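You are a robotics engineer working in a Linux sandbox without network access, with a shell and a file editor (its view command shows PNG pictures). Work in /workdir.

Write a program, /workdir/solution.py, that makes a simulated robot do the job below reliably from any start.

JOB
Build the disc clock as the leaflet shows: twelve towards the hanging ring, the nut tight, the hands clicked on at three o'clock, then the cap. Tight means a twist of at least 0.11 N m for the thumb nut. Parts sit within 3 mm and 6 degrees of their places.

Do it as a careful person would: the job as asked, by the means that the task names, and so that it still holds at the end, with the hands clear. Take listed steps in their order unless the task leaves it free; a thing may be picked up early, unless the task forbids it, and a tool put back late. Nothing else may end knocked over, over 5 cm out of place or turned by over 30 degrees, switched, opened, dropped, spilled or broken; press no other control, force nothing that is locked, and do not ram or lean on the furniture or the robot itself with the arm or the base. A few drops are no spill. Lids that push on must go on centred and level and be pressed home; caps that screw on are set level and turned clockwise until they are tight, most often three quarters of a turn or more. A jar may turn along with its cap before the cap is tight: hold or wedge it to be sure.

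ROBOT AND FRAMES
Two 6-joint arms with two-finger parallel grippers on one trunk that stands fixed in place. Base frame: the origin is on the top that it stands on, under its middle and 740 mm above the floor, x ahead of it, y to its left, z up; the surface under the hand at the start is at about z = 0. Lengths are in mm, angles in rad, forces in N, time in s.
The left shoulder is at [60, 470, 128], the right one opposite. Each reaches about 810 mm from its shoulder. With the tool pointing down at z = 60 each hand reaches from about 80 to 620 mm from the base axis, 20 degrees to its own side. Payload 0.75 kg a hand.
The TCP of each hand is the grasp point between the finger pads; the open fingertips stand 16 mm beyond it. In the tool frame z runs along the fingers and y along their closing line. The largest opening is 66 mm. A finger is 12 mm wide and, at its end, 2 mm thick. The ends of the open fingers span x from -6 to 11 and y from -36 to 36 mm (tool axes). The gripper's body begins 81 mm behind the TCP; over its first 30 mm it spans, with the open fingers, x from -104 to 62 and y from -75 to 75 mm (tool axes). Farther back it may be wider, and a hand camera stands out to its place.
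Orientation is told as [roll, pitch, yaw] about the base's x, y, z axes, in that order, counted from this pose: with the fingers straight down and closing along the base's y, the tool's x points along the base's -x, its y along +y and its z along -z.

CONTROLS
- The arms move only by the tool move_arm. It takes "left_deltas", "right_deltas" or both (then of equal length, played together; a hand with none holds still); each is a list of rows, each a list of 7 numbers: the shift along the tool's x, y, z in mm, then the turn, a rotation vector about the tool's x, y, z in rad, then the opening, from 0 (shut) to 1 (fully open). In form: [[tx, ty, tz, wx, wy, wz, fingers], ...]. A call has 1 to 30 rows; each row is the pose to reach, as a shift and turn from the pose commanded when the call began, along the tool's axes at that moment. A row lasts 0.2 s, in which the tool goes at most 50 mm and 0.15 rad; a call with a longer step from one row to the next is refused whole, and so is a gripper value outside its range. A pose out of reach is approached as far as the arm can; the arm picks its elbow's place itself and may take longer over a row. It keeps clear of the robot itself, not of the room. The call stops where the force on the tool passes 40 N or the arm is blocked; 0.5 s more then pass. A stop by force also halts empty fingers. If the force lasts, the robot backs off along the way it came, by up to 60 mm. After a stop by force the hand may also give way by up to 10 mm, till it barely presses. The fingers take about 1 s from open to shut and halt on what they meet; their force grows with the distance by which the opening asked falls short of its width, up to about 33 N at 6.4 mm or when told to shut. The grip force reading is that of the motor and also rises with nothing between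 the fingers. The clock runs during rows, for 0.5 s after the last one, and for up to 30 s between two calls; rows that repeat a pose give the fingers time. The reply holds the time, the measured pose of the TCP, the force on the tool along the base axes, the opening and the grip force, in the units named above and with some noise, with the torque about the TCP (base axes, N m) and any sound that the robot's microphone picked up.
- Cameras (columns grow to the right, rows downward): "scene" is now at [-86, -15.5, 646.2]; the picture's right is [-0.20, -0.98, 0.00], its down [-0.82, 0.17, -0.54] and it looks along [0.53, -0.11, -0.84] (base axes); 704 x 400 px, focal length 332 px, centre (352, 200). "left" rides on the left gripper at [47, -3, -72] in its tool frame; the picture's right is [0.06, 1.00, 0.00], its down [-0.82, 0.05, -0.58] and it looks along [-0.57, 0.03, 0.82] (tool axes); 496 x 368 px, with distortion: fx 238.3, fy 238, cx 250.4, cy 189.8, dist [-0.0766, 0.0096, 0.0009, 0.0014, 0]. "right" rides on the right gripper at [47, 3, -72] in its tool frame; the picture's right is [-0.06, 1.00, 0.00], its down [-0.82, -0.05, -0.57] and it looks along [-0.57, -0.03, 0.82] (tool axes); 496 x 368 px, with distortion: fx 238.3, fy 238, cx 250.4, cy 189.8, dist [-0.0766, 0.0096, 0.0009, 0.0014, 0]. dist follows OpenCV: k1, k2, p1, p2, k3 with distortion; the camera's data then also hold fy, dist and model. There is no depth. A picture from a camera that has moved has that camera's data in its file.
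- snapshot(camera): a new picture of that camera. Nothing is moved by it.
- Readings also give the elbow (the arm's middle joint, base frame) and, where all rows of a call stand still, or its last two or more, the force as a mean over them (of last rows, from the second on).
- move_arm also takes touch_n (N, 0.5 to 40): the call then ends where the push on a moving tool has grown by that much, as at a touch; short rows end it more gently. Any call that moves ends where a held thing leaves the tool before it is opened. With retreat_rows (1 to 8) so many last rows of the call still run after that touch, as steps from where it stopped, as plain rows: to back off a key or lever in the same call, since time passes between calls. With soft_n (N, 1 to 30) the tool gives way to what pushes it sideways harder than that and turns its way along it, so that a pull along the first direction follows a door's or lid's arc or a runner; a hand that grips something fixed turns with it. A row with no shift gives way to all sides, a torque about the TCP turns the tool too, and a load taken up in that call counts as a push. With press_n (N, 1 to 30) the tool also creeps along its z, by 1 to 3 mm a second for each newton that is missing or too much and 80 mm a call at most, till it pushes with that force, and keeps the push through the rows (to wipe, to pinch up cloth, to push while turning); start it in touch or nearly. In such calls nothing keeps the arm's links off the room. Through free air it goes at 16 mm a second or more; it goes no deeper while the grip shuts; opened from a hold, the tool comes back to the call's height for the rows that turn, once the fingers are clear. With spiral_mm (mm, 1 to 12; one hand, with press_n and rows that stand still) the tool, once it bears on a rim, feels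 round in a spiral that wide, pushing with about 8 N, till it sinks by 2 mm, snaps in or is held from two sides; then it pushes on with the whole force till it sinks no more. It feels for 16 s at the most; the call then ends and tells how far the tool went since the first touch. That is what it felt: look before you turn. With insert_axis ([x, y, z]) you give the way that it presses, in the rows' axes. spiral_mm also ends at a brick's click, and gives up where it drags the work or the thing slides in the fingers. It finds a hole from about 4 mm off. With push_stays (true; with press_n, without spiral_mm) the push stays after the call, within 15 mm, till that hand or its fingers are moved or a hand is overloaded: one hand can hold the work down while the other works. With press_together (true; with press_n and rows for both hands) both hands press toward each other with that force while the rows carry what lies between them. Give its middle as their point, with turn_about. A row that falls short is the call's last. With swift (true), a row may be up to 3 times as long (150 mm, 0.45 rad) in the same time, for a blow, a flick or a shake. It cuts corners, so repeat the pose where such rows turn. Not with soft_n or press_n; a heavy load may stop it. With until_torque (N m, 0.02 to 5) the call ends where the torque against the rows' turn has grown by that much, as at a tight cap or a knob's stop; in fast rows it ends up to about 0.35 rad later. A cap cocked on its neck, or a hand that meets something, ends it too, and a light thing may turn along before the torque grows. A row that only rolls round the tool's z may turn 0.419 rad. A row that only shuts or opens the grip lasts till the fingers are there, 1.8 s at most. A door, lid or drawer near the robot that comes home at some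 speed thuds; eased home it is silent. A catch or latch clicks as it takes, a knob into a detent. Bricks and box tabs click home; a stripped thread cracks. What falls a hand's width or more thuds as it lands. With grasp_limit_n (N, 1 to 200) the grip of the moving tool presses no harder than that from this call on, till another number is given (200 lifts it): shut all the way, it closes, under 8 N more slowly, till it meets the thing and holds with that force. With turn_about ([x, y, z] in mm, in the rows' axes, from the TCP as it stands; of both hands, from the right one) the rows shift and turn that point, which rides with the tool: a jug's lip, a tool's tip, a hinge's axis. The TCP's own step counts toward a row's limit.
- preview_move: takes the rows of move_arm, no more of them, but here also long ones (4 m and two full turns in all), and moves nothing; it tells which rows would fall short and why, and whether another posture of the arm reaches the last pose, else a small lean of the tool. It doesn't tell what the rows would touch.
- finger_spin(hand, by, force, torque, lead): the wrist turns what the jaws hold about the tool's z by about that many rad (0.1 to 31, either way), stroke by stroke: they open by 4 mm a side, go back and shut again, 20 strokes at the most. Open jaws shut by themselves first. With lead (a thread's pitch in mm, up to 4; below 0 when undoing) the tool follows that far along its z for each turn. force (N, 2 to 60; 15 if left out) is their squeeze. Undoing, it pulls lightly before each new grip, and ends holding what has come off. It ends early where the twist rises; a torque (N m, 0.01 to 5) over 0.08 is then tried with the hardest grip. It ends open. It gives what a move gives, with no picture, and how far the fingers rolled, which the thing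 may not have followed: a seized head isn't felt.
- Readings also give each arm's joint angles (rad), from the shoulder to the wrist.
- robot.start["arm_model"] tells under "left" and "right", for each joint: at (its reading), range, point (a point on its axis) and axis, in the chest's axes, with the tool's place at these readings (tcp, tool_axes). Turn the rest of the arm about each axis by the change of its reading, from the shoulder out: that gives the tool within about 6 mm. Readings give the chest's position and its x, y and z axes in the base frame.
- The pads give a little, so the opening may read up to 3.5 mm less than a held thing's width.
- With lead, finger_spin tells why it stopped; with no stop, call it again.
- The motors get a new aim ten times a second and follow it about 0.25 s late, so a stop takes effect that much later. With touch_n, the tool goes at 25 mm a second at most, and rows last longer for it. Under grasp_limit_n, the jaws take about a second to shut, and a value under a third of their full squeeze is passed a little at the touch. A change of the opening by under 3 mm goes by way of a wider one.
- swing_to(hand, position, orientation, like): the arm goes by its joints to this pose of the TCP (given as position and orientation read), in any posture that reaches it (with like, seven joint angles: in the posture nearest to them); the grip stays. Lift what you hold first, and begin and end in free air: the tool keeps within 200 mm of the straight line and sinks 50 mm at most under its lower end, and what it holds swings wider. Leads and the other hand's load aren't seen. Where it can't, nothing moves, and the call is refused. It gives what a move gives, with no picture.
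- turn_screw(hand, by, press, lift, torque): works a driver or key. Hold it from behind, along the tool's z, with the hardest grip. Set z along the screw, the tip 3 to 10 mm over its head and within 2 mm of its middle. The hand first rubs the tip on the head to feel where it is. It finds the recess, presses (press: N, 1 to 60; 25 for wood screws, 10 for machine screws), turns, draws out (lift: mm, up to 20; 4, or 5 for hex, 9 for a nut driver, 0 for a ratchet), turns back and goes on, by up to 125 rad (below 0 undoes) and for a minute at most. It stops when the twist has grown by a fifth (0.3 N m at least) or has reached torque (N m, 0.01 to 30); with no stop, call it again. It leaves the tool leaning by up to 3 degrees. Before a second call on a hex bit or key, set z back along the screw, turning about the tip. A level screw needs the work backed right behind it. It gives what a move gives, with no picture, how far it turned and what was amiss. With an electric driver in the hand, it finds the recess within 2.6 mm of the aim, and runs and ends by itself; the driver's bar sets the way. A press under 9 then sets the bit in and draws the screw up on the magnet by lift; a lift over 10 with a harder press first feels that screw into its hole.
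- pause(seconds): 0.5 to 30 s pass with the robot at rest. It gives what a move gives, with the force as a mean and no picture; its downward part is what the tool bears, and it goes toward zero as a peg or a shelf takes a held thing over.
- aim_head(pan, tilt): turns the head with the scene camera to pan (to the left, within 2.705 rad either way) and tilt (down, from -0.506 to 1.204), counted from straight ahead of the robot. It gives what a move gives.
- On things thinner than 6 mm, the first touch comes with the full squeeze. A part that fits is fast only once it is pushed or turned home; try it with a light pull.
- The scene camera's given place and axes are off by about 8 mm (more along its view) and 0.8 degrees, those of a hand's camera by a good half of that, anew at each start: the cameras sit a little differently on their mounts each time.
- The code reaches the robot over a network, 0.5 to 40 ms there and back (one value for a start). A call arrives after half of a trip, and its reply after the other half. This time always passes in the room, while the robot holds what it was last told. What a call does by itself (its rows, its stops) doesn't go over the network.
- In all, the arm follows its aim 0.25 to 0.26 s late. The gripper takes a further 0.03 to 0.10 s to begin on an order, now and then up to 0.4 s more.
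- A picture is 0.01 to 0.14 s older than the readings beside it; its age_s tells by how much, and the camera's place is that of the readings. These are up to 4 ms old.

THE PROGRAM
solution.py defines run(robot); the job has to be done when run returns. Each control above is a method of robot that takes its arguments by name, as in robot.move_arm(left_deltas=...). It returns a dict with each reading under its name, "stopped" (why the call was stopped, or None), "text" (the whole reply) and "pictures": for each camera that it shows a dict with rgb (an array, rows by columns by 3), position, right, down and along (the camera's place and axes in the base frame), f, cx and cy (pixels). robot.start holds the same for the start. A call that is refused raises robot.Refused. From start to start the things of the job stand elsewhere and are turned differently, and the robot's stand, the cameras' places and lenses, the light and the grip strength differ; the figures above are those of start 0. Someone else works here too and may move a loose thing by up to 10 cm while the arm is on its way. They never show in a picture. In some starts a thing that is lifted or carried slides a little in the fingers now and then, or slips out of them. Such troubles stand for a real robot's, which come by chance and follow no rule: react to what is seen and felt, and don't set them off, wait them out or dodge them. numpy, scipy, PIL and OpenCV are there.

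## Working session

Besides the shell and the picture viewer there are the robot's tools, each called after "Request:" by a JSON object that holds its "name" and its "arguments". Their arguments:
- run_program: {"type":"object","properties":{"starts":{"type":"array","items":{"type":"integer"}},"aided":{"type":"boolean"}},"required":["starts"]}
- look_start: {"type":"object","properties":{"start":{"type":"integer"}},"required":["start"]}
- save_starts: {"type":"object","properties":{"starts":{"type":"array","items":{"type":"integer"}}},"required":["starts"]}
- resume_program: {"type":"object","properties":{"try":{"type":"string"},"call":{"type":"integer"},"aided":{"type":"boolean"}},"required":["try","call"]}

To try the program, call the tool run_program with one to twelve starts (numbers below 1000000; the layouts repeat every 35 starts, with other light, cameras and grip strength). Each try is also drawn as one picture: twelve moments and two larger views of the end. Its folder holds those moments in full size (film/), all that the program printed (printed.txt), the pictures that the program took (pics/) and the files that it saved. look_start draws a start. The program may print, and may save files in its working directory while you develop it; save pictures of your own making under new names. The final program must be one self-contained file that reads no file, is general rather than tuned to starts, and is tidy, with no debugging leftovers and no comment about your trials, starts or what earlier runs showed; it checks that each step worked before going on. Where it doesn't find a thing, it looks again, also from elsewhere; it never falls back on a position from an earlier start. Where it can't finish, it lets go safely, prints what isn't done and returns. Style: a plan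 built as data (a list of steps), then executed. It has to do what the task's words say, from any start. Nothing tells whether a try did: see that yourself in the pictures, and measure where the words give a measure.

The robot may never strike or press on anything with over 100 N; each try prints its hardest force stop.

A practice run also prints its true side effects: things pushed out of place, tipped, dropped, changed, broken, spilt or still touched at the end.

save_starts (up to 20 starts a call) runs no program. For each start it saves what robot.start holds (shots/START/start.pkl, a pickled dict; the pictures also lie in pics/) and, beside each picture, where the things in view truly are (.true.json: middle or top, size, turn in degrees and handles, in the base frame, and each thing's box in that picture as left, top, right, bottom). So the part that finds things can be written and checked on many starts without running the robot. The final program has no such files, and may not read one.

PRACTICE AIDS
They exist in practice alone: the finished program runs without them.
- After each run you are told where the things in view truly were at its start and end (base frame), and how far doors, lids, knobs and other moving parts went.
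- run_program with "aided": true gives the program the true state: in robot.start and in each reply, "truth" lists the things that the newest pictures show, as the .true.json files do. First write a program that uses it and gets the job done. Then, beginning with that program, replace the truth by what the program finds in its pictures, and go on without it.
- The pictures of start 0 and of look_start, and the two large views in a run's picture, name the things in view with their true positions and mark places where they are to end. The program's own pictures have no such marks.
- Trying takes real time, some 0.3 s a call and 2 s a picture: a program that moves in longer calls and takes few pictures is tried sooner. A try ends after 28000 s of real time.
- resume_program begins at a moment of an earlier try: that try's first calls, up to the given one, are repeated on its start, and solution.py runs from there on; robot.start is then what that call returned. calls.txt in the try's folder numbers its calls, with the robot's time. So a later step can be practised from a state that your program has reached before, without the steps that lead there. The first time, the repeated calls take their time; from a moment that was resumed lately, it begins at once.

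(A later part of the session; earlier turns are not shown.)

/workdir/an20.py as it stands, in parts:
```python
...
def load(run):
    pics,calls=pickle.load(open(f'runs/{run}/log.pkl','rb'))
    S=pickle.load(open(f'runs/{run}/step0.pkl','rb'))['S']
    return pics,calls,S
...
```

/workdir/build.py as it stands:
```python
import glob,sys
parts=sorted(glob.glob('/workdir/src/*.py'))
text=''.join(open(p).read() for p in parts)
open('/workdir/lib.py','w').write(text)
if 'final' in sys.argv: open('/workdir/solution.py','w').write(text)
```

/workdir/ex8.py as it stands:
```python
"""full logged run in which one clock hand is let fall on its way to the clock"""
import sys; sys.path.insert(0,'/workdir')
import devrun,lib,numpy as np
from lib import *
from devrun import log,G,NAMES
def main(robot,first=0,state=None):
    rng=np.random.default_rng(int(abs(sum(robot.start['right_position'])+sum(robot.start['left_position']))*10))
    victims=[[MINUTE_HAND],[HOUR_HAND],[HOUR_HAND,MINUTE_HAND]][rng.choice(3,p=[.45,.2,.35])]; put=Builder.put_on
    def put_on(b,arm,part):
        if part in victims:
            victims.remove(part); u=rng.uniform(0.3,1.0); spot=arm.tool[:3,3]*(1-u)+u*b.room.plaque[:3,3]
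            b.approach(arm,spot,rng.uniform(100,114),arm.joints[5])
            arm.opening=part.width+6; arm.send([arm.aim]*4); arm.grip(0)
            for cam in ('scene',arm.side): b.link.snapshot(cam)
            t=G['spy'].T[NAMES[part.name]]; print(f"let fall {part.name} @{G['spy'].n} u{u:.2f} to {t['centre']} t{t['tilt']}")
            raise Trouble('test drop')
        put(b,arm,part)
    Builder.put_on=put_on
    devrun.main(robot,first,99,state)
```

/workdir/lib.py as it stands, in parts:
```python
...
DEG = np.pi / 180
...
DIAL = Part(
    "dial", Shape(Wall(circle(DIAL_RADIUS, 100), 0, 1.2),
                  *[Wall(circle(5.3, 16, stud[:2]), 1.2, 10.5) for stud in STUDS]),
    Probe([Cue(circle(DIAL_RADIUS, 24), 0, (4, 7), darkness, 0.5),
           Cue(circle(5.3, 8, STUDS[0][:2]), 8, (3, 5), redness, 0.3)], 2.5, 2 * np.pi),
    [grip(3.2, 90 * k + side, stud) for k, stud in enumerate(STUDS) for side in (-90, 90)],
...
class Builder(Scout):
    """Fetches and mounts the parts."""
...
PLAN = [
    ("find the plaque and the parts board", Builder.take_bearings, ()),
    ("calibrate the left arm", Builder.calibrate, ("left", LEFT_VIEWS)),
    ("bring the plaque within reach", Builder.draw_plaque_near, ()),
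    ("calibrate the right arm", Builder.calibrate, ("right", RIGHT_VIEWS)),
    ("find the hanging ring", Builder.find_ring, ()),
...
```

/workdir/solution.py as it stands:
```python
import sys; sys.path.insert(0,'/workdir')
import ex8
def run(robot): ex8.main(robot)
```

```bash
cd /workdir && cat src/i_plan.py src/d_arm.py src/e_parts.py
```

```text
# ---------------------------------------------------------------- the plan

ATTEMPTS = 6
LEFT_VIEWS = [("plaque", 170, 0), ("plaque", 120, 1.5), ("plaque", 120, -1.5)]
RIGHT_VIEWS = [("board", 190, 0), ("board", 130, 1.5), ("plaque", 120, 1.2), ("plaque", 120, -1.2)]
PLAN = [
    ("find the plaque and the parts board", Builder.take_bearings, ()),
    ("calibrate the left arm", Builder.calibrate, ("left", LEFT_VIEWS)),
    ("bring the plaque within reach", Builder.draw_plaque_near, ()),
    ("calibrate the right arm", Builder.calibrate, ("right", RIGHT_VIEWS)),
    ("find the hanging ring", Builder.find_ring, ()),
    ("press the movement into the plaque", Builder.mount, (MOVEMENT,)),
    ("put the spacer on", Builder.mount, (SPACER,)),
    ("lay the dial on, twelve towards the ring", Builder.mount, (DIAL,)),
    ("centre the dial on the spacer", Builder.seat_dial, ()),
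    ("put the washer on", Builder.mount, (WASHER,)),
    ("start the nut on its thread", Builder.mount, (NUT, Builder.turn_nut)),
    ("see that the dial still lies right", Builder.seat_dial, (NUT.hand,)),
    ("screw the nut tight", Builder.tighten_nut, ()),
    ("see that the dial has stayed straight", Builder.keep_dial_straight, ()),
    ("click the hour hand on at three", Builder.mount, (HOUR_HAND,)),
    ("click the minute hand on at twelve", Builder.mount, (MINUTE_HAND,)),
    ("press the cap on", Builder.mount, (CAP,)),
    ("take the hands clear", Builder.clear_hands, ()),
]


def perform(builder, action, arguments):
    """Does a step, and begins it anew after trouble. Returns the last trouble if it does not work out."""
    trouble = None
    for _ in range(ATTEMPTS):
        try:
            if trouble:
                builder.recover()
            action(builder, *arguments)
            return None
        except Trouble as error:
            trouble = error
    return trouble


def run(robot):
    builder = Builder(robot)
    for number, (_, action, arguments) in enumerate(PLAN):
        trouble = perform(builder, action, arguments)
        if trouble:
            perform(builder, Builder.recover, ())
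            perform(builder, Builder.clear_hands, ())
            print(f"Gave up: {trouble}.")
            print("Not done: " + "; ".join(name for name, *_ in PLAN[number:-1]) + ".")
            return
    print("; ".join(["The clock is built"] + builder.doubts) + ".")


# ---------------------------------------------------------------- arms

FULL_OPENING, FULL_SQUEEZE = 66.0, 200
PLAY = np.array([0.3, 0.7, 0.45, 0.15, 0.15, 0.25]) * DEG   # how far a joint trails its aim by friction
STIFFNESS = np.array([43, 265, 227, 10, 37, 10.4]) * 1e3    # N mm per rad
DETOUR = np.array([1.0, -1.5, -1.5, 1.5, 1.5, 0.0]) * DEG   # where a repeatable approach starts from
SHOULDER, WRIST = np.eye(6)[[1, 5]]


class Link:
    """The robot's controls. It counts the snaps of fits that are made and the pops of those that come undone."""

    def __init__(self, robot):
        self.robot, self.start = robot, robot.start
        self.snaps = self.pops = 0

    def call(self, control, **arguments):
        try:
            reply = getattr(self.robot, control)(**arguments)
        except self.robot.Refused as refusal:
            raise Trouble(f"{control} was refused ({refusal})") from refusal
        heard = str(reply.get("heard"))
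        self.snaps += heard.count("snap")
        self.pops += heard.count("pop")
        return reply

    def snapshot(self, camera):
        return self.call("snapshot", camera=camera)["pictures"][camera]


class Arm:
    """Moves one arm to frames in the room, allowing for its sag and its friction.

    joints is the posture that the motors read; aim is the posture that they are taken to be told,
    and lead is the share of it that makes up for friction.
    load is the part that the hand carries, if any, held is its frame in the tool's and span its width in the fingers.
    """

    def __init__(self, link, survey, side):
        self.link, self.survey, self.side = link, survey, side
        self.chain = survey.chains[side]
        self.opening, self.load, self.held, self.span = FULL_OPENING, None, None, None
        self.read(link.start)
        self.aim, self.lead = self.at_ease(), np.zeros(6)

    def read(self, reply):
        side = self.side
        self.joints = self.chain.solve(read_tool(reply, side), np.array(reply[side + "_joint angles"])[JOINTS])
        self.width = reply[side + "_gripper_width"]
        self.push_back = reply.get(side + "_mean force", reply[side + "_ft_force"])[2]

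    @property
    def tool(self):
        return self.survey.tool(self.side, self.joints)

    def levers(self, joints):
        """How the TCP shifts with each joint."""
        return self.chain.jacobian(joints)[1][:3]

    def sag(self, joints):
        return np.r_[0, self.levers(joints)[2, 1:3] * [1.15 / 500, 0.2 / 300], 0, 0, 0] * DEG

    def at_ease(self):
        """The aim at which the arm rests where it is."""
        return self.joints + self.sag(self.joints)

    def serves(self, points):
        """Which spots are within reach: on the side of the arm's base where the work is, and not behind the pole."""
        away, sense = points - self.chain.shoulder, -np.sign(self.chain.shoulder[1])
        inwards = np.arctan2(sense * away[..., 1], away[..., 0])
        widest = np.where(sense * points[..., 1] > 0, 1.58, 2.1)
        return (apart(points, self.chain.shoulder) < 590) & (inwards > -0.45) & (inwards < widest)

    def posture(self, goal):
        """The readings at which the tool is at goal, or None if it is out of reach."""
        away = goal[:3, 3] - self.chain.shoulder
        waist = np.arctan2(away[1], away[0])
        sense = np.sign(self.chain.axes[0, 2])
        near = np.array([sense * waist, 0, 1.6, 0, 1.6, sense * wrapped(waist - tool_yaw(goal))])
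        joints = self.survey.joints_for(self.side, goal, near)
        joints[5] = wrapped(joints[5])
        inside = np.all((joints > self.chain.limits[:, 0] + 0.05) & (joints < self.chain.limits[:, 1] - 0.05))
        return joints if inside and length((self.survey.tool(self.side, joints) - goal)[:3, 3]) < 0.5 else None

    def reach(self, goal, above=0.0):
        """The posture for goal, lifted by the shoulder alone, which follows short steps best."""
        joints = self.posture(goal)
        if joints is None:
            raise Trouble(f"the {self.side} hand cannot reach {goal[:3, 3].round()}")
        return joints + SHOULDER * above / self.levers(joints)[2, 1]

    def frame_at(self, position, roll):
        """The tool pointing down at position, with the wrist at about this roll."""
        away = np.subtract(position, self.chain.shoulder)
        return tool_frame(position, np.arctan2(away[1], away[0]) - roll * np.sign(self.chain.axes[0, 2]))

    def play(self, rows, aim, **options):
        """One call of move_arm, which should end at aim. Returns why it stopped, or None."""
        rows = [[*map(float, row), self.opening / FULL_OPENING] for row in rows]
        reply = self.link.call("move_arm", **{self.side + "_deltas": rows}, **options)
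        self.read(reply)
        stopped = reply["stopped"] or next((value for key, value in reply.items() if "out of reach" in key), None)
        self.aim, self.lead = (self.at_ease(), np.zeros(6)) if stopped else (aim, self.lead)
        return stopped

    def send(self, aims, **options):
        origin = inverse(self.chain.forward(self.aim))
        steps = [origin @ self.chain.forward(aim) for aim in aims]
        return self.play([[*step[:3, 3], *turn_vector(step[:3, :3])] for step in steps], aims[-1], **options)

    def follow(self, postures, hold=2, trust=0.6):
        """Leads the joints through postures. trust is how far the outcome corrects the believed aim."""
        before, aims = self.joints, [self.aim]
        moved = np.abs(np.array(postures) - before).max(0) > 0.5 * DEG
        for joints in postures:
            self.lead = np.clip(self.lead + 3 * (joints - before), -PLAY, PLAY)
            last, aim = aims[-1], joints + self.sag(joints) + self.lead
            step = difference(self.chain.forward(last), self.chain.forward(aim))
            count = int(max(length(step[:3]) / 45, length(step[3:]) / 0.14)) + 1
            aims += [last + (aim - last) * (k + 1) / count for k in range(count)]
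            before = joints
        aims = aims[1:] + aims[-1:] * hold
        for first in range(0, len(aims), 30):
            stopped = self.send(aims[first:first + 30])
            if stopped:
                raise Trouble(f"the {self.side} arm was stopped ({stopped})")
        self.aim = self.aim + trust * moved * (self.joints - postures[-1])

    def line(self, goal, step, joints):
        """Postures that take the tool straight from joints to goal, by about step mm a row."""
        start, change = self.survey.tool(self.side, joints)[:3, 3], self.reach(goal) - joints
        turning = max(abs(change[0] - change[5]) + length(change[3:5]) / 2, abs(change[0]))
        count = int(max(length(goal[:3, 3] - start) / step, turning / 0.11)) + 1
        postures = []
        for share in np.arange(1, count + 1) / count:
            near = joints + share * change
            between = frame(start + share * (goal[:3, 3] - start), self.survey.tool(self.side, near)[:3, :3])
            postures.append(self.survey.joints_for(self.side, between, near))
        return postures

    def go(self, goal, step):
        """A short, straight move, which may touch something."""
        self.follow(self.line(goal, step, self.joints), trust=0)

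    def land(self, end, point, tolerance, tries):
        """Comes to a posture from the same side again and again, till point on the tool is on its spot.

        Then all joints but the shoulder are eased, so that they stay where they are.
        """
        spot = placed(self.survey.tool(self.side, end), point)
        for attempt in range(tries):
            self.follow([end + DETOUR * share for share in (0.6, 1, 1, 0.75, 0.5, 0.25, 0)], 2, 1 / (attempt + 1.5))
            if apart(placed(self.tool, point), spot) < tolerance:
                break
        self.lead = self.lead * SHOULDER
        self.glide(np.where(SHOULDER, self.aim, self.at_ease()))

    def glide(self, aim, rows=1):
        return self.send([self.aim + (aim - self.aim) * min(1, (k + 1) / rows) for k in range(rows + 2)])

    def creep(self, change, rows=1):
        """Asks for this change of posture, whatever the joints have done so far."""
        before, self.lead = self.lead, np.clip(self.lead + 1.5 * change, -PLAY, PLAY)
        return self.glide(self.aim + change + self.lead - before, rows)

    def come_down(self, goal, height):
        """Lands this high over goal and then comes down to it, without overshooting."""
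        hover = self.reach(goal @ frame((0, 0, -height)))
        self.land(hover, FINGER_END * UP, 1.0, 3)
        self.creep(self.reach(goal, above=3.0) - hover, int(height / 4))
        for _ in range(4):
            rest = (self.tool - goal)[2, 3]
            if rest < 0.8 or self.push_back > 5:
                break
            self.creep(self.reach(goal) - self.reach(goal, above=min(rest, 3.0)))
        self.push(0)

    def push(self, force):
        """Sets the aims so that the tool, where it stands, presses down with this force. 0 lets the arm rest."""
        give = -force * self.levers(self.joints)[2] / STIFFNESS
        self.lead = np.clip(give, -PLAY, PLAY)
        return self.glide(self.at_ease() + give + self.lead, 3)

    def wiggle(self, error, size):
        """Scans with forearm and wrist round where the tool would be without error, till it sinks. The push stays."""
        levers = self.levers(self.joints)[:2, 3:5]
        middle = self.joints[3:5] - np.linalg.solve(levers, error[:2])
        swing = size * np.array([2, 1]) / np.linalg.norm(levers, axis=0) + 0.3 * DEG
        aims, self.lead[3:5] = np.tile(self.aim, (30, 1)), 0
        aims[:, 3:5] = middle + swing * np.sin(np.outer(np.minimum(np.arange(1, 31) / 28, 1), [2, 9]) * np.pi)
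        height, snaps = self.tool[2, 3], self.link.snaps
        for stretch in np.split(aims, 5):
            self.send(list(stretch))
            if self.tool[2, 3] < height - 1.5 or self.link.snaps > snaps:
                self.glide(np.r_[self.aim[:3], self.joints[3:5], self.aim[5]])
                return

    def roll(self, angle, step=0.4, **options):
        """Turns the wrist alone, clockwise as seen from above. Returns why it stopped, or None."""
        count = int(abs(angle) / step) + 1
        rows = [[0, 0, 0, 0, 0, angle * min(1, (k + 1) / count)] for k in range(count + 2)]
        return self.play(rows, self.aim - WRIST * angle * np.sign(self.chain.axes[5, 2]), **options)

    def grip(self, opening, squeeze=FULL_SQUEEZE):
        self.opening = float(min(opening, FULL_OPENING))
        self.send([self.aim] * 3, grasp_limit_n=squeeze)

    def look(self):
        picture = Picture(self.side, self.link.snapshot(self.side), self.width)
        self.survey.register(picture, self.joints)
        return picture


# ---------------------------------------------------------------- the parts

PAD_MIDDLE = 3.0                     # where along the tool's x a part is held
SPINDLE_TIP = 73.0
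DIAL_RADIUS, DIAL_FACE = 60.0, 38.2
STUDS = [50 * bearing(k * np.pi / 2) for k in range(4)]     # the red one, at twelve, comes first
HOUR_BLADE = [7.5, 25, 36], [2.4, 5, 0]
MINUTE_BLADE = [7.5, 38, 55], [2.3, 3.6, 0]


class FallenHand:
    """A hand of the clock that lies in any way. From face up, it is so many quarters turned about its blade."""

    def __init__(self, outline, bore, quality, contrast):
        self.colour = quality, contrast
        self.hub = Probe([Cue(circle(7.5, 10), 6, (3, 4.5), quality, 0.85 * contrast)], 2.0)
        self.shape = Shape(Wall(circle(7.45, 28), 0.2, 7.9), Post(7.45, 1.5, 7), Wall(blade(*outline, 1.5), 7.3, 8),
                           Bore(bore, 8))
        self.pitches = [(7.3 / (outline[0][-1] - 7.5), -0.05, -0.3), (0.1, -0.15), (0, -0.3), (0.1, -0.15)]

    def fit(self, picture, ground, quarters, yaws):
        """How well it shows with its hub at about this spot of the ground, and its frame."""
        middle = ground + UP * (7.5 if quarters % 2 else 4)
        guesses = [level_frame(middle, yaw) @ frame((0, 0, 0), turn((0, pitch, 0)) @ turn((quarters * np.pi / 2, 0, 0)))
                   @ frame(-4 * UP) for yaw in yaws for pitch in self.pitches[quarters]]
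        matches = self.shape.match(picture, picture.camera, guesses, (14, 14), picture.fall_maps(*self.colour))
        score, guess = max(((total / max(count, 60), guess) for total, count, guess in matches), key=lambda m: m[0])
        fit = self.shape.refine(picture, picture.camera, guess, [1, 1, 1, 0.07, 0.07, 0.03], (3, 2, 2))
        return score + fit.merit / 2, fit.frame


@dataclass(eq=False)
class Part:
    """A part of the clock. Its frame lies in its underside, on its hole, with x along its blade or to twelve."""

    name: str
    shape: Shape
    probe: Probe
    grips: list                      # frames of the tool in the part's frame
    width: float                     # between the fingers
    radius: float
    height: float
    seat: float                      # the height of its underside in the finished clock
    proof: tuple                     # the least share of its outline and the least scores that show it there
    period: float = 0.0              # the turn after which it is the same again; 0 if it is round
    direction: float = 0.0           # of its x axis, counted from the ring
    entry: float = SPINDLE_TIP       # the height at which it first meets the work
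    droop: float = 0.0               # by which it may tip onto its blade when it lies on something flat
    rest: float = 0.0                # the height of the stand on which it may lie
    clicks: bool = False             # whether it snaps into its place
    straddle: float = 0.0            # the opening at which the fingertips can press on its top
    step: float = 2.5                # by which it is lowered
    slack: float = 4.0               # how far above its seat it may seem to be once it is put on
    hand: str = "right"
    fallen: FallenHand = None        # for a part that must be face up and may not be so after a fall

    @property
    def extent(self):
        return self.probe.extent - 5


@dataclass
class Move:
    """A way to take a fallen hand and to lay it down again."""

    hold: np.ndarray                 # the tool's frame
    width: float                     # between the fingers
    roll: float                      # in degrees about the blade, before it is let go
    penalty: float


def grip(tips, degrees, spot=(0, 0, 0), along=PAD_MIDDLE):
    """The tool over spot, with its fingertips at height tips."""
    return tool_frame(spot + UP * (tips + FINGER_END), degrees * DEG) @ frame((-along, 0, 0))


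def pitched(tool, angle):
    """The tool, leant about the line between its fingertips."""
    tips = frame((PAD_MIDDLE, 0, FINGER_END))
    return tool @ tips @ frame((0, 0, 0), turn((0, angle, 0))) @ inverse(tips)


def all_round(tips, along=PAD_MIDDLE):
    return [grip(tips, degrees, along=along) for degrees in range(0, 360, 15)]


def fallen_moves(part, lying):
    """How a fallen hand can be moved, whose frame is given in a level one in the middle of its hub.

    From its side it is tipped face up, and from its face to its side. Failing that, it is only carried.
    """
    _, sideways, upwards = lying[:3, 2]
    if abs(upwards) < 0.7:
        holds = [(np.zeros(3), 2, part.height, 0), (np.array([20, 3.6 * sideways, 0]), -4, 0.7, 10)]
        return [Move(grip(tips, degrees, spot), width, 47 * np.sign(sideways), penalty)
                for spot, tips, width, penalty in holds for degrees in (0, 180)]
    moves = [Move(grip(-1.5, degrees), part.width, 0, 40) for degrees in range(0, 360, 15)
             if upwards < 0 or abs(np.sin(degrees * DEG)) < 0.6]
    if upwards > 0:
        tips = 0.7 - part.height / 2 - part.radius * abs(lying[2, 0])
        return moves + [Move(grip(tips, degrees, np.array([22, 0, 0])), 8, 0, 50) for degrees in (0, 180)]
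    return moves + [Move(pitched(grip(-0.5, 90 * side), slant * DEG), part.width, side * (slant + 50), 28 - slant)
                    for side in (-1, 1) for slant in (28, 22, 0)]


def clock_hand(name, outline, bore, quality, contrast, seat, direction):
    return Part(
        name, Shape(Wall(circle(7.45, 28, gap=0.5), 0.3, 8), Wall(blade(*outline, 1.5), 7.3, 8), Bore(bore, 8)),
        Probe([Cue(circle(7.5, 6, gap=0.8), 7, (2.5, 5), quality, contrast),
               Cue(blade(*outline, 6), 8, (2.5, 5), quality, contrast)], 2.0, 2 * np.pi),
        [grip(2.5, degrees) for degrees in (0, 180, -20, 20, 160, 200)], width=15, radius=7.5, height=8,
        seat=seat, proof=(0.5, 0.3, 0.62), period=2 * np.pi, direction=direction, droop=7.3 / (outline[0][-1] - 7.5),
        rest=17, clicks=True, straddle=9, slack=6, fallen=FallenHand(outline, bore, quality, contrast))


MOVEMENT = Part(
    "movement", Shape(Wall(square(27.75, 3, 3), None, 15), Post(4.0, 22, 38), Post(2.75, 41, 48), Post(1.6, 51, 59),
                      Wall(circle(4, 16), 17, None), Wall(circle(2.75, 14), 39, None), Wall(circle(1.6, 10), 48, 60)),
    Probe([Cue(square(28, 3, 11), 8, (7, 9), darkness, 0.6)], 4.0, np.pi / 2),
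    [grip(6.0, degrees) for degrees in range(0, 360, 90)], width=56, radius=34, height=16,
    seat=12, proof=(0.5, 0.62), period=np.pi / 2, entry=PLAQUE_TOP, clicks=True, straddle=34, slack=5)
SPACER = Part(
    "spacer", Shape(Wall(circle(16, 48), 0.8, 8.1), Bore(4.45, 9)),
    Probe([Cue(circle(16, 16), 4, (5, 6), darkness, 0.45)], 2.5),
    all_round(2.0), width=32, radius=16, height=8, seat=29, proof=(0.46,), straddle=20)
DIAL = Part(
    "dial", Shape(Wall(circle(DIAL_RADIUS, 100), 0, 1.2),
                  *[Wall(circle(5.3, 16, stud[:2]), 1.2, 10.5) for stud in STUDS]),
    Probe([Cue(circle(DIAL_RADIUS, 24), 0, (4, 7), darkness, 0.5),
           Cue(circle(5.3, 8, STUDS[0][:2]), 8, (3, 5), redness, 0.3)], 2.5, 2 * np.pi),
    [grip(3.2, 90 * k + side, stud) for k, stud in enumerate(STUDS) for side in (-90, 90)],
    width=10.6, radius=DIAL_RADIUS, height=11, seat=37, proof=(0.45,), period=2 * np.pi, direction=3.2 * DEG,
    rest=29.5, straddle=50, hand="left")
WASHER = Part(
    "washer", Shape(Wall(circle(12.4, 40), 0.2, 2, yellowness, 0.12), Wall(circle(4.4, 24), 2, 0.3, blueness, 0.12)),
    Probe([Cue(circle(12.5, 12), 2, (3.5, 4.5), yellowness, 0.3)], 2.0),
    all_round(-3.5), width=25, radius=12.5, height=2, seat=DIAL_FACE, proof=(0.35, 0.55), rest=17, step=1.6)
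NUT = Part(
    "nut", Shape(Wall(circle(11.75, 40), 9.3, 9.3), Bore(4.25, 9.3)),
    Probe([Cue(circle(12, 12), 8, (3.5, 5), coolness, 0.25), Cue(circle(4, 8), 9, (3.5, 4.5), darkness, 0.4)], 1.5),
    all_round(2.0, along=2.0), width=23.5, radius=12, height=9.3, seat=40.2, proof=(0.6, -0.5), slack=13)
HOUR_HAND = clock_hand("hour hand", HOUR_BLADE, 2.9, paleness, 0.4, seat=51, direction=-np.pi / 2)
MINUTE_HAND = clock_hand("minute hand", MINUTE_BLADE, 1.9, yellowness, 0.25, seat=60, direction=0)
CAP = Part(
    "cap", Shape(Wall(circle(6.45, 100), 0.2, None, red_tinge, 0.15, noise=1.5)),
    Probe([Cue(circle(6.5, 10), 7, (3, 6), redness, 0.3)], 2.0),
    all_round(3.0), width=13, radius=6.5, height=11.5, seat=69.3, proof=(0.45, 0.5), clicks=True)
```

Request:
{"name": "save_starts", "arguments": {"starts": [176,183,186,180]}}

```text
shots/176: start.pkl, pics/000_scene.true.json, pics/000_right.true.json, pics/000_left.true.json
shots/183: start.pkl, pics/000_scene.true.json, pics/000_right.true.json, pics/000_left.true.json
shots/186: start.pkl, pics/000_scene.true.json, pics/000_right.true.json, pics/000_left.true.json
shots/180: start.pkl, pics/000_scene.true.json, pics/000_right.true.json, pics/000_left.true.json
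```

```bash
cd /workdir && cat devrun.py && cat src/f_room.py
```

```text
"""dev wrapper: logs calls, pictures and fits; saves the state before each step"""
import pickle,time,traceback,functools,copy,numpy as np,cv2
import lib
from lib import *
from dbg import tframe,truthplace
np.set_printoptions(precision=1,suppress=True,linewidth=200)
NAMES={'movement':'clock movement','spacer':'rubber spacer','dial':'painted dial','washer':'brass washer','nut':'thumb nut','hour hand':'hour hand','minute hand':'minute hand','cap':'centre cap'}
PARTS={p.name:p for p in (MOVEMENT,SPACER,DIAL,WASHER,NUT,HOUR_HAND,MINUTE_HAND,CAP)}
G=dict(troubles=[],depth=0,pics=[],spy=None,log=None)
def log(*a): G['log'].write(f"{G['spy'].n:4d} "+' '*G['depth']+' '.join(str(x) for x in a)+'\n'); G['log'].flush()
def fr(f): return 'None' if f is None else f"{f[:3,3]} y{heading(f)/DEG:.1f} t{lean(f)/DEG:.1f}"
def tr(n):
    t=G['spy'].T.get(NAMES.get(n,n)); return '' if t is None else f"<{tframe(t)[:3,3]} y{heading(tframe(t))/DEG:.0f} t{t['tilt']}>"
class Spy:
    def __init__(s,robot):
        s.r=robot; s.start=robot.start; s.Refused=robot.Refused; s.T={}; s.calls=[]; s.n=0; s.note(robot.start)
    def note(s,r):
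        for t in r.get('truth',[]): s.T[t['name']]=t
    def __getattr__(s,k):
        f=getattr(s.r,k)
        def g(**a):
            r=f(**a); s.n+=1
            if k=='snapshot': s.note(r)
            s.calls.append((s.n,k,a,{q:v for q,v in r.items() if q not in('pictures','truth')}))
            for l in r['text'].split('\n'):
                if l.startswith(('heard','stopped')) or 'short' in l: log('!!',l[:150])
            return r
        return g
def wrap(cls,name,fmt=None,enter=None):
    f=getattr(cls,name)
    @functools.wraps(f)
    def g(self,*a,**k):
        if enter: log(name,'>',enter(self,*a,**k))
        G['depth']+=1
        try: r=f(self,*a,**k)
        finally: G['depth']-=1
        try:
            if fmt: log(name,fmt(self,r,*a,**k))
        except Exception as e: log(name,'LOGERR',repr(e))
        return r
    setattr(cls,name,g)
def e6(arm,goal): d=difference(goal,arm.tool); return f"{d[:3]} {d[3:]/DEG}"
def keep(p):
    for q in G['pics'][1:-3]:
        if q.name!='scene' or q.n>8: q.__dict__.pop('edge_maps',None); q.rgb=q.rgb.astype('u1',copy=False)
    if not any(p is q for q in G['pics'][-3:]): p.n=G['spy'].n; p.fits=[]; p.truth=dict(G['spy'].T); G['pics'].append(p)
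def reg(s,r,p,*a): keep(p)
_r=Survey.register
def _reg(s,p,*a): _r(s,p,*a); (keep(p) if not hasattr(p,'n') else 0); p.mount=None if p.name=='scene' else s.mount(p.name)
Survey.register=_reg
def _sl(s,r,p): p.plaque=s.place('plaque'); p.board=s.place('board'); return f"#{p.n} {p.name} {p.landmarks} {'MISSING '+str(r) if r else ''} pl {fr(p.plaque)} {tr('clock plaque')}"
wrap(Survey,'sight_landmarks',_sl)
wrap(Survey,'measure_fingers',lambda s,r,p:f"{s.mounted} {s.x[s.index[p.name]][8:11]}")
def _fit(s,r,p,eye,g,*a,**k):
    if hasattr(p,'fits'): p.fits.append((np.vstack([e.found for _,e in r.edges]),r.frame,r.quality))
    return f"#{getattr(p,'n',0)} {fr(r.frame)} q{r.quality:.2f} m{r.merit:.2f} s{r.surprise:.0f}"
wrap(Shape,'fit',_fit)
wrap(Probe,'search',lambda s,r,p,*a,**k:f"#{p.n} "+' '.join(f"{a:.2f}{f[:2,3].round()}" for a,f in r))
wrap(Scout,'travel',lambda s,r,arm,g:f"{arm.side} {g[:3,3]} J5 {arm.joints[5]:.2f} err {difference(g,arm.tool)[:3]} clr {s.room.gaps(arm,arm.joints).round()} w{arm.width}")
wrap(Scout,'locate',lambda s,r,part,p,*a,**k:f"{part.name} {fr(r)} {tr(part.name)}"+('' if r is None else f" probe {part.probe.score(p,r):.2f}"))
wrap(Builder,'check_hold',lambda s,r,arm,p,**k:f"{fr(arm.held)} w{arm.width}",lambda s,arm,p,**k:f"was {fr(arm.held)} truth-in-tool {placed(inverse(arm.tool),tframe(G['spy'].T[NAMES[arm.load.name]])[:3,3]) if NAMES[arm.load.name] in G['spy'].T else ''} {tr(arm.load.name)}")
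wrap(Scout,'inspect',lambda s,r,arm,part:f"{part.name} {fr(None if r[0] is None else inverse(s.room.seat(part))@r[0])} {tr(part.name)} {tr('clock plaque')}")
for n in ('pick_up','put_on','lower','press_on'): wrap(Builder,n,None,lambda s,arm,part,*a:part.name)
wrap(Builder,'is_as_believed',lambda s,r,arm:f"{r} {st(arm)}")
wrap(Builder,'lay_down',None,lambda s,arm,*a:arm.load.name)
def fl(f): return 'None' if f is None else f"{placed(f,4*UP)} y{heading(f)/DEG:.0f} t{np.arccos(np.clip(f[2,2],-1,1))/DEG:.0f}"
def _fw(s,r,part,p,hub,yaws):
    o=sorted(r.items(),key=lambda e:-e[1][0])[:4]
    if o and o[0][1][0]>0.6: p.fits.append((np.vstack([e.project(p,inverse(p.camera)@o[0][1][1])[1] for e in part.fallen.shape.outline(inverse(p.camera)@o[0][1][1])]),o[0][1][1],o[0][1][0]))
    return f"#{p.n} {fl(o[0][1][1]) if o else ''} "+' '.join(f"{k[0]:.0f}/{k[1]}:{v[0]:.2f}" for k,v in o)
wrap(Scout,'fallen_ways',_fw)
wrap(Scout,'study_fallen',lambda s,r,arm,part,*a:f"{fl(r)} {tr(part.name)}")
wrap(Builder,'move_fallen',lambda s,r,arm,part,*a:f"headroom {s.room.headroom(arm.tool):.0f} joints {arm.joints}",lambda s,arm,part,*a:'')
for n in ('shift_dial','turn_dial'): wrap(Builder,n,None,lambda s,*a:'')
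def rel(n):
    T=G['spy'].T; return round(wrapped(heading(tframe(T[n]))-heading(tframe(T['clock plaque'])))/DEG) if n in T and 'clock plaque' in T else None
wrap(Builder,'twist_nut',lambda s,r,arm,tq:f"{tq} {r} before: nut {rel('thumb nut')} dial {rel('painted dial')} {st(arm)}")
_ti=Trouble.__init__
def _tinit(s,*a):
    _ti(s,*a); import sys
    if sys._getframe(1).f_code.co_name!='reach' or sys._getframe(3).f_code.co_name!='travel': log('TROUBLE',*a); G['troubles'].append(f"{G['spy'].n}:{a[0]}")
Trouble.__init__=_tinit
_rd=Arm.read
def _read(s,r): _rd(s,r); s.twist=r[s.side+'_ft_torque'][2]
Arm.read=_read
def st(arm):
    t=arm.tool; pl=arm.survey.place('plaque')[:3,3]
    if arm.load: where=f"part {placed(t,arm.held[:3,3])-pl}"
    else: p=placed(t,[0,0,16]); where=f"tip {p-pl if apart(p,pl)<30 else p}"
    return f"{where} F{arm.push_back:.1f} T{arm.twist:.2f} w{arm.width}"
wrap(Arm,'land',lambda s,r,end,pt,*a:f"{placed(s.tool,pt)-placed(s.survey.tool(s.side,end),pt)} {st(s)}")
wrap(Arm,'go',lambda s,r,g,*a,**k:f"err {difference(g,s.tool)[:3]} {st(s)}")
wrap(Arm,'come_down',lambda s,r,g,*a,**k:f"err {difference(g,s.tool)[:3]} {st(s)}")
for n in ('push','wiggle','grip'): wrap(Arm,n,lambda s,r,a,*b,**k:f"{np.round(a,1)} {b if b else ''} {st(s)}")
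wrap(Arm,'roll',lambda s,r,a,*b,**k:f"{a:.2f} {st(s)} J5 {s.joints[5]:.3f} lag {(s.aim[5]-s.joints[5])/DEG:.2f}")
_c=Arm.creep
def _creep(s,*a,**k):
    r=_c(s,*a,**k)
    import sys
    if sys._getframe(1).f_code.co_name=='lower': log('step',st(s))
    return r
Arm.creep=_creep
def save_state(b,k):
    P=lambda v:[p.name for p in v]
    arms={s:{q:(v.name if q=='load' and v else v) for q,v in a.__dict__.items() if q not in('link','survey','chain')} for s,a in b.arms.items()}
    room={q:v for q,v in b.room.__dict__.items() if q not in('link','survey','built')}
    rest={q:v for q,v in b.__dict__.items() if q not in('survey','room','arms','link','offered','clicked','laid','last_spots')}
    pickle.dump(dict(S=b.survey,arms=arms,room=room,built=P(b.room.built),offered=P(b.offered),fits=b.link.snaps-b.link.pops,rest=rest,n=G['spy'].n,T=G['spy'].T),open(f'step{k}.pkl','wb'))
def load_state(spy,path):
    d=pickle.load(open(path,'rb')); b=Builder.__new__(Builder); b.survey=d['S']; b.__dict__.update(d['rest']); b.link=Link(spy)
    P=lambda k:[PARTS[n] for n in d.get(k,[])]
    b.room=Room(b.link,b.survey); b.room.__dict__.update(d['room']); b.room.built=set(P('built')); b.offered=set(P('offered')); b.link.snaps=d.get('fits',len(P('clicked'))); b.arms={}
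    for q in ('drags','doubts','missed'): b.__dict__.setdefault(q,[])
    b.laid={}; b.last_spots={}; b.__dict__.setdefault('tight',True)
    for s,v in d['arms'].items():
        a=Arm.__new__(Arm); a.load=a.held=None; a.push_back=0; a.lead=np.zeros(6); a.__dict__.update(v); a.load=PARTS.get(a.load); a.link,a.survey,a.chain=b.link,b.survey,b.survey.chains[s]; b.arms[s]=a
    spy.n=d['n']; spy.T.update(d['T']); return b
def dump():
    out=[]
    for p in G['pics']:
        q=copy.copy(p); q.__dict__.pop('edge_maps',None); q.rgb=p.rgb.astype('u1'); out.append(q)
    pickle.dump((out,G['spy'].calls),open('log.pkl','wb'))
def main(robot,first=0,last=99,state=None,extra=None):
    spy=G['spy']=Spy(robot); G['log']=open('log.txt','w'); t0=time.time()
    b=Builder(spy) if state is None else load_state(spy,f"/workdir/runs/{state.split(':')[0]}/step{(state.split(':')+[first])[1]}.pkl")
    marks=[]
    try:
        for k,(name,action,args) in enumerate(lib.PLAN):
            if first<=k<=last:
                save_state(b,k); log('=====',k,name); marks.append(f'{k}@{spy.n}')
                t=lib.perform(b,action,args)
                if t: raise t
        save_state(b,last+1); marks.append(f'end@{spy.n}')
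        if extra: extra(b)
        print('OK',' '.join(marks),b.doubts,'snaps',b.link.snaps,'pops',b.link.pops)
    except Exception as e:
        log(traceback.format_exc()); print('FAIL',repr(e),' '.join(marks),spy.n)
    finally: dump(); print(G['troubles'][:12],'real',round(time.time()-t0),'cpu',round(time.process_time()))


# ---------------------------------------------------------------- the room

TABLE = (-40, -560), (480, 420)      # the lowest and the highest x and y at which things are looked for
FAR_SIDE = (250, -300), (560, 300)   # the same for the leaflet
SIDE_LIMIT = 545.0                   # farther to the left, an upper arm that leans back may meet the wall
UPPER_ARM = 300.0
STRAIGHT_WRIST = 0.5                 # bent less than this, the wrist may flip over
LEAFLET_FOOT, LEAFLET_HALF, LEAFLET_TOP = 96.0, 210.0, 265.0
RING = np.array([81.0, 0.0, 0.0])
HAND_POINTS = np.array([[x, side * y, z] for side in (-1, 1) for x, y, z in (
    (3, 36, 16), (5, 58, -30), (-20, 75, -81), (20, 75, -81), (42, 42, -81), (62, 12, -81), (62, 12, -125),
    (-45, 45, -81), (-75, 15, -81), (-104, 12, -81), (-104, 30, -81), (-104, 30, -125))], float)
RAIL_POINTS = HAND_POINTS[np.abs(HAND_POINTS[:, 1]) == 75]
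FINGER_POINTS = np.array([[PAD_MIDDLE + x * (5 + 0.25 * rise), side * y, FINGER_END - rise] for side in (-1, 1)
                          for rise in (0, 6, 12, 18, 26) for x in (-1, -0.4, 0.4, 1) for y in (0.1, 2 + 0.45 * rise)])


def leaflet_cue():
    """The front of the tent card: its foot and the lower parts of its two sides."""
    rise = np.arange(20, 160, 30.0)
    back = LEAFLET_FOOT * (rise / LEAFLET_TOP - 1)
    points = [(-LEAFLET_FOOT, y) for y in np.linspace(-200, 200, 14)] + [
        (x, side * LEAFLET_HALF) for side in (-1, 1) for x in back]
    normals = [(-1, 0)] * 14 + [(0, side) for side in (-1, 1) for _ in back]
    return Cue((np.array(points), np.array(normals)), np.r_[np.zeros(14), rise, rise], (5, 7), brightness, 0.12)


def ring_cue():
    """The outer side of the hanging ring, which stands clear of the plaque."""
    points, normals = circle(10, 14, RING[:2])
    outer = normals[:, 0] > 0.2
    return Cue((points[outer], normals[outer]), 8, (0, 7), yellowness, 0.25)


PROBES = {
    "plaque": Probe([Cue(square(PLAQUE_HALF, 22, 18), 12, (8, 10), purpleness, 0.12)], 4.0, np.pi / 2),
    "board": Probe([Cue(square(BOARD_HALF, 5, 25), 6, (8, 8), warmth, 0.15)], 4.0, np.pi / 2),
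    "leaflet": Probe([leaflet_cue()], 3.0),
    "ring": Probe([ring_cue()], 2.0),
}


class Room:
    """What is known of the table: where its fixtures are, what is built and what is in the way."""

    def __init__(self, link, survey):
        self.link, self.survey = link, survey
        self.head = self.leaflet = None
        self.built = set()
        self.skew = DIAL.direction   # by which the dial has come to lie turned; the hands follow it half way

    @property
    def plaque(self):
        return self.survey.place("plaque")

    @property
    def studs(self):
        return placed(turned(self.plaque, self.skew), STUDS)

    def seat(self, part):
        """The part's frame in the finished clock."""
        return self.plaque @ level_frame(UP * part.seat, part.direction + self.skew / 2 * (part.seat > NUT.seat))

    def posts(self):
        """Spot, radius and top of what stands on the dial."""
        posts = {DIAL: [(stud, 5.3) for stud in self.studs],
                 NUT: [(self.plaque[:3, 3], NUT.radius)],
                 HOUR_HAND: [(spot, 5) for spot in placed(self.seat(HOUR_HAND), np.outer(range(0, 33, 4), [1, 0, 0]))]}
        return [(*post, part.seat + part.height) for part in self.built for post in posts.get(part, [])]

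    def glance(self, pan=0.0, tilt=1.12):
        """A picture of the head camera, with the leaflet and what is printed on it hidden."""
        if self.head != (pan, tilt):
            self.link.call("aim_head", pan=pan, tilt=tilt)
            self.survey.loosen("scene", np.repeat([3.0, 0.3 * DEG], 3))
            self.head = pan, tilt
        picture = Picture("scene", self.link.snapshot("scene"))
        self.survey.register(picture)
        if self.leaflet is None:
            (score, place), = PROBES["leaflet"].search(picture, FAR_SIDE, 0, yaws=np.arange(-0.3, 0.31, 0.03))
            self.leaflet = place if score > 0.62 else None
        self.hide_leaflet(picture)
        return picture

    def hide_leaflet(self, picture):
        if self.leaflet is not None:
            along, up = (grid.ravel() for grid in np.meshgrid(np.linspace(-1, 1, 22), np.linspace(0, 1, 14)))
            face = np.c_[LEAFLET_FOOT * (up - 1), LEAFLET_HALF * along, LEAFLET_TOP * up]
            picture.hide_body(placed(self.leaflet, face))

    def hide_work(self, picture):
        """Hides the dial or the movement, once it is on the plaque."""
        if self.built:
            radius, height = (DIAL_RADIUS, DIAL_FACE) if DIAL in self.built else (MOVEMENT.radius + 4, SPACER.seat)
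            picture.hide_body(placed(self.plaque, at_height(circle(radius, 24)[0], height)))

    def find_landmark(self, name, picture):
        """Looks for plaque or board all over the picture. Of the ways round, the nearest to the known one is taken."""
        (score, place), = PROBES[name].search(picture, TABLE, 0)
        if score > 0.6:
            before = heading(self.survey.place(name))
            nearest = before + wrapped(heading(place) - before, np.pi / 2)
            self.survey.reset(name, level_frame(place[:3, 3], nearest), 15, 4 * DEG)
        return score > 0.6

    def ring_scores(self, picture):
        return np.array([PROBES["ring"].score(picture, turned(self.plaque, k * np.pi / 2)) for k in range(4)])

    def ground(self, points):
        """The height of what lies under the points."""
        def within(name, half):
            return np.abs(placed(inverse(self.survey.place(name)), points)[..., :2]).max(-1) < half
        height = np.maximum(within("board", BOARD_HALF) * BOARD_TOP, within("plaque", PLAQUE_HALF) * PLAQUE_TOP)
        if DIAL in self.built:
            return np.where(apart(points, self.plaque[:3, 3]) < DIAL_RADIUS, DIAL_FACE, height)
        if MOVEMENT in self.built:
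            return np.where(within("plaque", MOVEMENT.width / 2), MOVEMENT.seat + MOVEMENT.height, height)
        return height

    def may_lie(self, points):
        """Where a loose part can be, as against things that look like one."""
        taken = [((0, 0, 0), 60), (placed(self.plaque, RING), 13)]
        taken += [(chain.shoulder, 105) for chain in self.survey.chains.values()]
        if self.built:
            taken.append((self.plaque[:3, 3], 14 if SPACER in self.built else 30))
        if DIAL in self.built:
            taken += [(stud, 10) for stud in self.studs]
        return np.all([apart(points, np.array(spot)) > radius for spot, radius in taken], axis=0)

    def resting(self, part, place):
        """The ways in which the part can lie at about this place: flat, on its stand or against the board's edge."""
        spot, yaw = place[:3, 3] * [1, 1, 0], heading(place)
        around = spot + at_height(circle(5, 8)[0], 0)
        heights = set(self.ground(around).tolist())
        ways = [level_frame(spot + height * UP, yaw) @ frame(UP * part.radius * droop, turn((0, droop, 0)))
                for height in heights for droop in {0, part.droop}]
        if part.rest and (part is DIAL or BOARD_TOP in heights):
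            ways.append(level_frame(spot + part.rest * UP, yaw))
        board = self.survey.place("board")
        own = placed(inverse(board), spot)
        beyond = own - np.clip(own, 5 - BOARD_HALF, BOARD_HALF - 5)
        if 0 < length(beyond) < part.radius + 8 and part is not DIAL:
            axis, tilt = np.cross(UP, board[:3, :3] @ unit(beyond)), 0.3
            for _ in range(4):
                tilt = np.arctan2(BOARD_TOP, max(length(beyond) - 7, 0) + part.radius * np.cos(tilt))
            ways += [nudged(level_frame(spot, yaw), np.r_[UP * part.radius * np.sin(angle), axis * angle])
                     for angle in tilt * np.array([0.7, 0.85, 1, 1.2])]
        return ways

    def gaps(self, arm, joints):
        """The room that the hand leaves to the head's pole, its own base and the leaflet, and the elbow to the wall."""
        tool, shoulder = self.survey.tool(arm.side, joints), arm.chain.shoulder
        points, rail = placed(tool, HAND_POINTS), placed(tool, RAIL_POINTS)
        base = min(apart(points, shoulder).min() - 60, np.maximum(apart(rail, shoulder) - 100, rail[:, 2] - 160).min())
        leaflet = np.inf
        if self.leaflet is not None:
            x, y, z = placed(inverse(self.leaflet), points).T
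            front = unit([LEAFLET_TOP, LEAFLET_FOOT]) @ [-x - LEAFLET_FOOT, z]
            leaflet = np.max([front, np.abs(y) - LEAFLET_HALF, z - LEAFLET_TOP], axis=0).min()
        elbow = shoulder[1] + UPPER_ARM * np.sin(joints[1]) * np.sin(joints[0]) * np.sign(arm.chain.axes[0, 2])
        return np.array([apart(points, np.zeros(2)).min() - 28, base, min(leaflet, 99), SIDE_LIMIT - elbow])

    def headroom(self, tool):
        """How far the gripper's body stays above the clock, the things on the board and the table."""
        points = placed(tool, HAND_POINTS[HAND_POINTS[:, 2] < -50])
        on_board = np.abs(placed(inverse(self.survey.place("board")), points)[:, :2]).max(1) < BOARD_HALF + 10
        clock = np.interp(apart(points, self.plaque[:3, 3]), [30, 45, 80, 90, 115, 125], [80, 50, 50, 20, 20, 0])
        return (points[:, 2] - np.maximum(clock, 24 * on_board)).min()

    def crowding(self, tool, opening):
        """How deep the fingers, opened so wide, would reach into the ground or into what stands on the dial."""
        points = placed(tool, FINGER_POINTS + np.sign(FINGER_POINTS) * [0, opening / 2, 0])
        depths = [np.minimum(top - points[:, 2], radius - apart(points, spot)) for spot, radius, top in self.posts()]
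        return max(0, np.max(depths + [self.ground(points) - points[:, 2]]))

    def strain(self, arm, goal, roll=0.0):
        """How awkward it is for the arm to stand at goal, if its wrist should be at about this roll."""
        joints = arm.posture(goal)
        if joints is None:
            return np.inf
        *hand, elbow = np.maximum(30 - self.gaps(arm, joints), 0)
        twist = abs(joints[5] - roll) + 30 * max(0, abs(joints[5]) - 2.75) + 15 * max(0, abs(joints[3]) - 0.9)
        return 0.05 * max(hand) ** 2 + 0.3 * elbow + twist + 300 * max(0, STRAIGHT_WRIST - joints[4])
```

```bash
cd /workdir && cat > ex9.py <<'E'
"""logged runs: some starts get a dial that is seated askew; the others get a forced drop of a clock hand"""
import sys; sys.path.insert(0,'/workdir')
import devrun,lib,ex8,pickle,numpy as np
from lib import *
def sig(s): return np.r_[s['pictures']['scene']['position'],s['pictures']['scene']['f'],s['right_position'],s['left_position']]
def main(robot):
    me=sig(robot.start)
    askew=any(np.abs(sig(pickle.load(open(f'/workdir/shots/{n}/start.pkl','rb')))-me).max()<0.8 for n in (176,183,186))
    print('askew',askew)
    if askew:
        tighten=Builder.tighten_nut
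        DIAL.direction=-6.5*DEG
        def t(b):
            DIAL.direction=3.2*DEG; tighten(b)
        lib.PLAN[12]=(lib.PLAN[12][0],t,())
        devrun.main(robot)
    else: ex8.main(robot)
E
python3 - <<'E'
import pickle,numpy as np,ex9
for n in (176,183,186,180):
    print(n,ex9.sig(pickle.load(open(f'/workdir/shots/{n}/start.pkl','rb'))))
E
python3 build.py; printf 'import sys; sys.path.insert(0,"/workdir")\nimport ex9\ndef run(robot): ex9.main(robot)\n' > solution.py; cat solution.py; rm -rf tmp/src_049; cp -r src tmp/src_049
```

```text
176 [ -93.7  -12.8  638.5  285.   279.  -218.4  315.1  348.8   46.4  212.8]
183 [ -96.2  -13.5  636.5  265.6  299.5 -188.3  301.4  331.8  122.2  265.7]
186 [ -99.1    6.2  633.5  310.8  356.6 -284.1  272.3  287.6    7.2  213.1]
180 [-102.4   15.8  632.4  254.9  355.7 -218.2  215.8  287.6   26.6  262.4]
import sys; sys.path.insert(0,"/workdir")
import ex9
def run(robot): ex9.main(robot)
```

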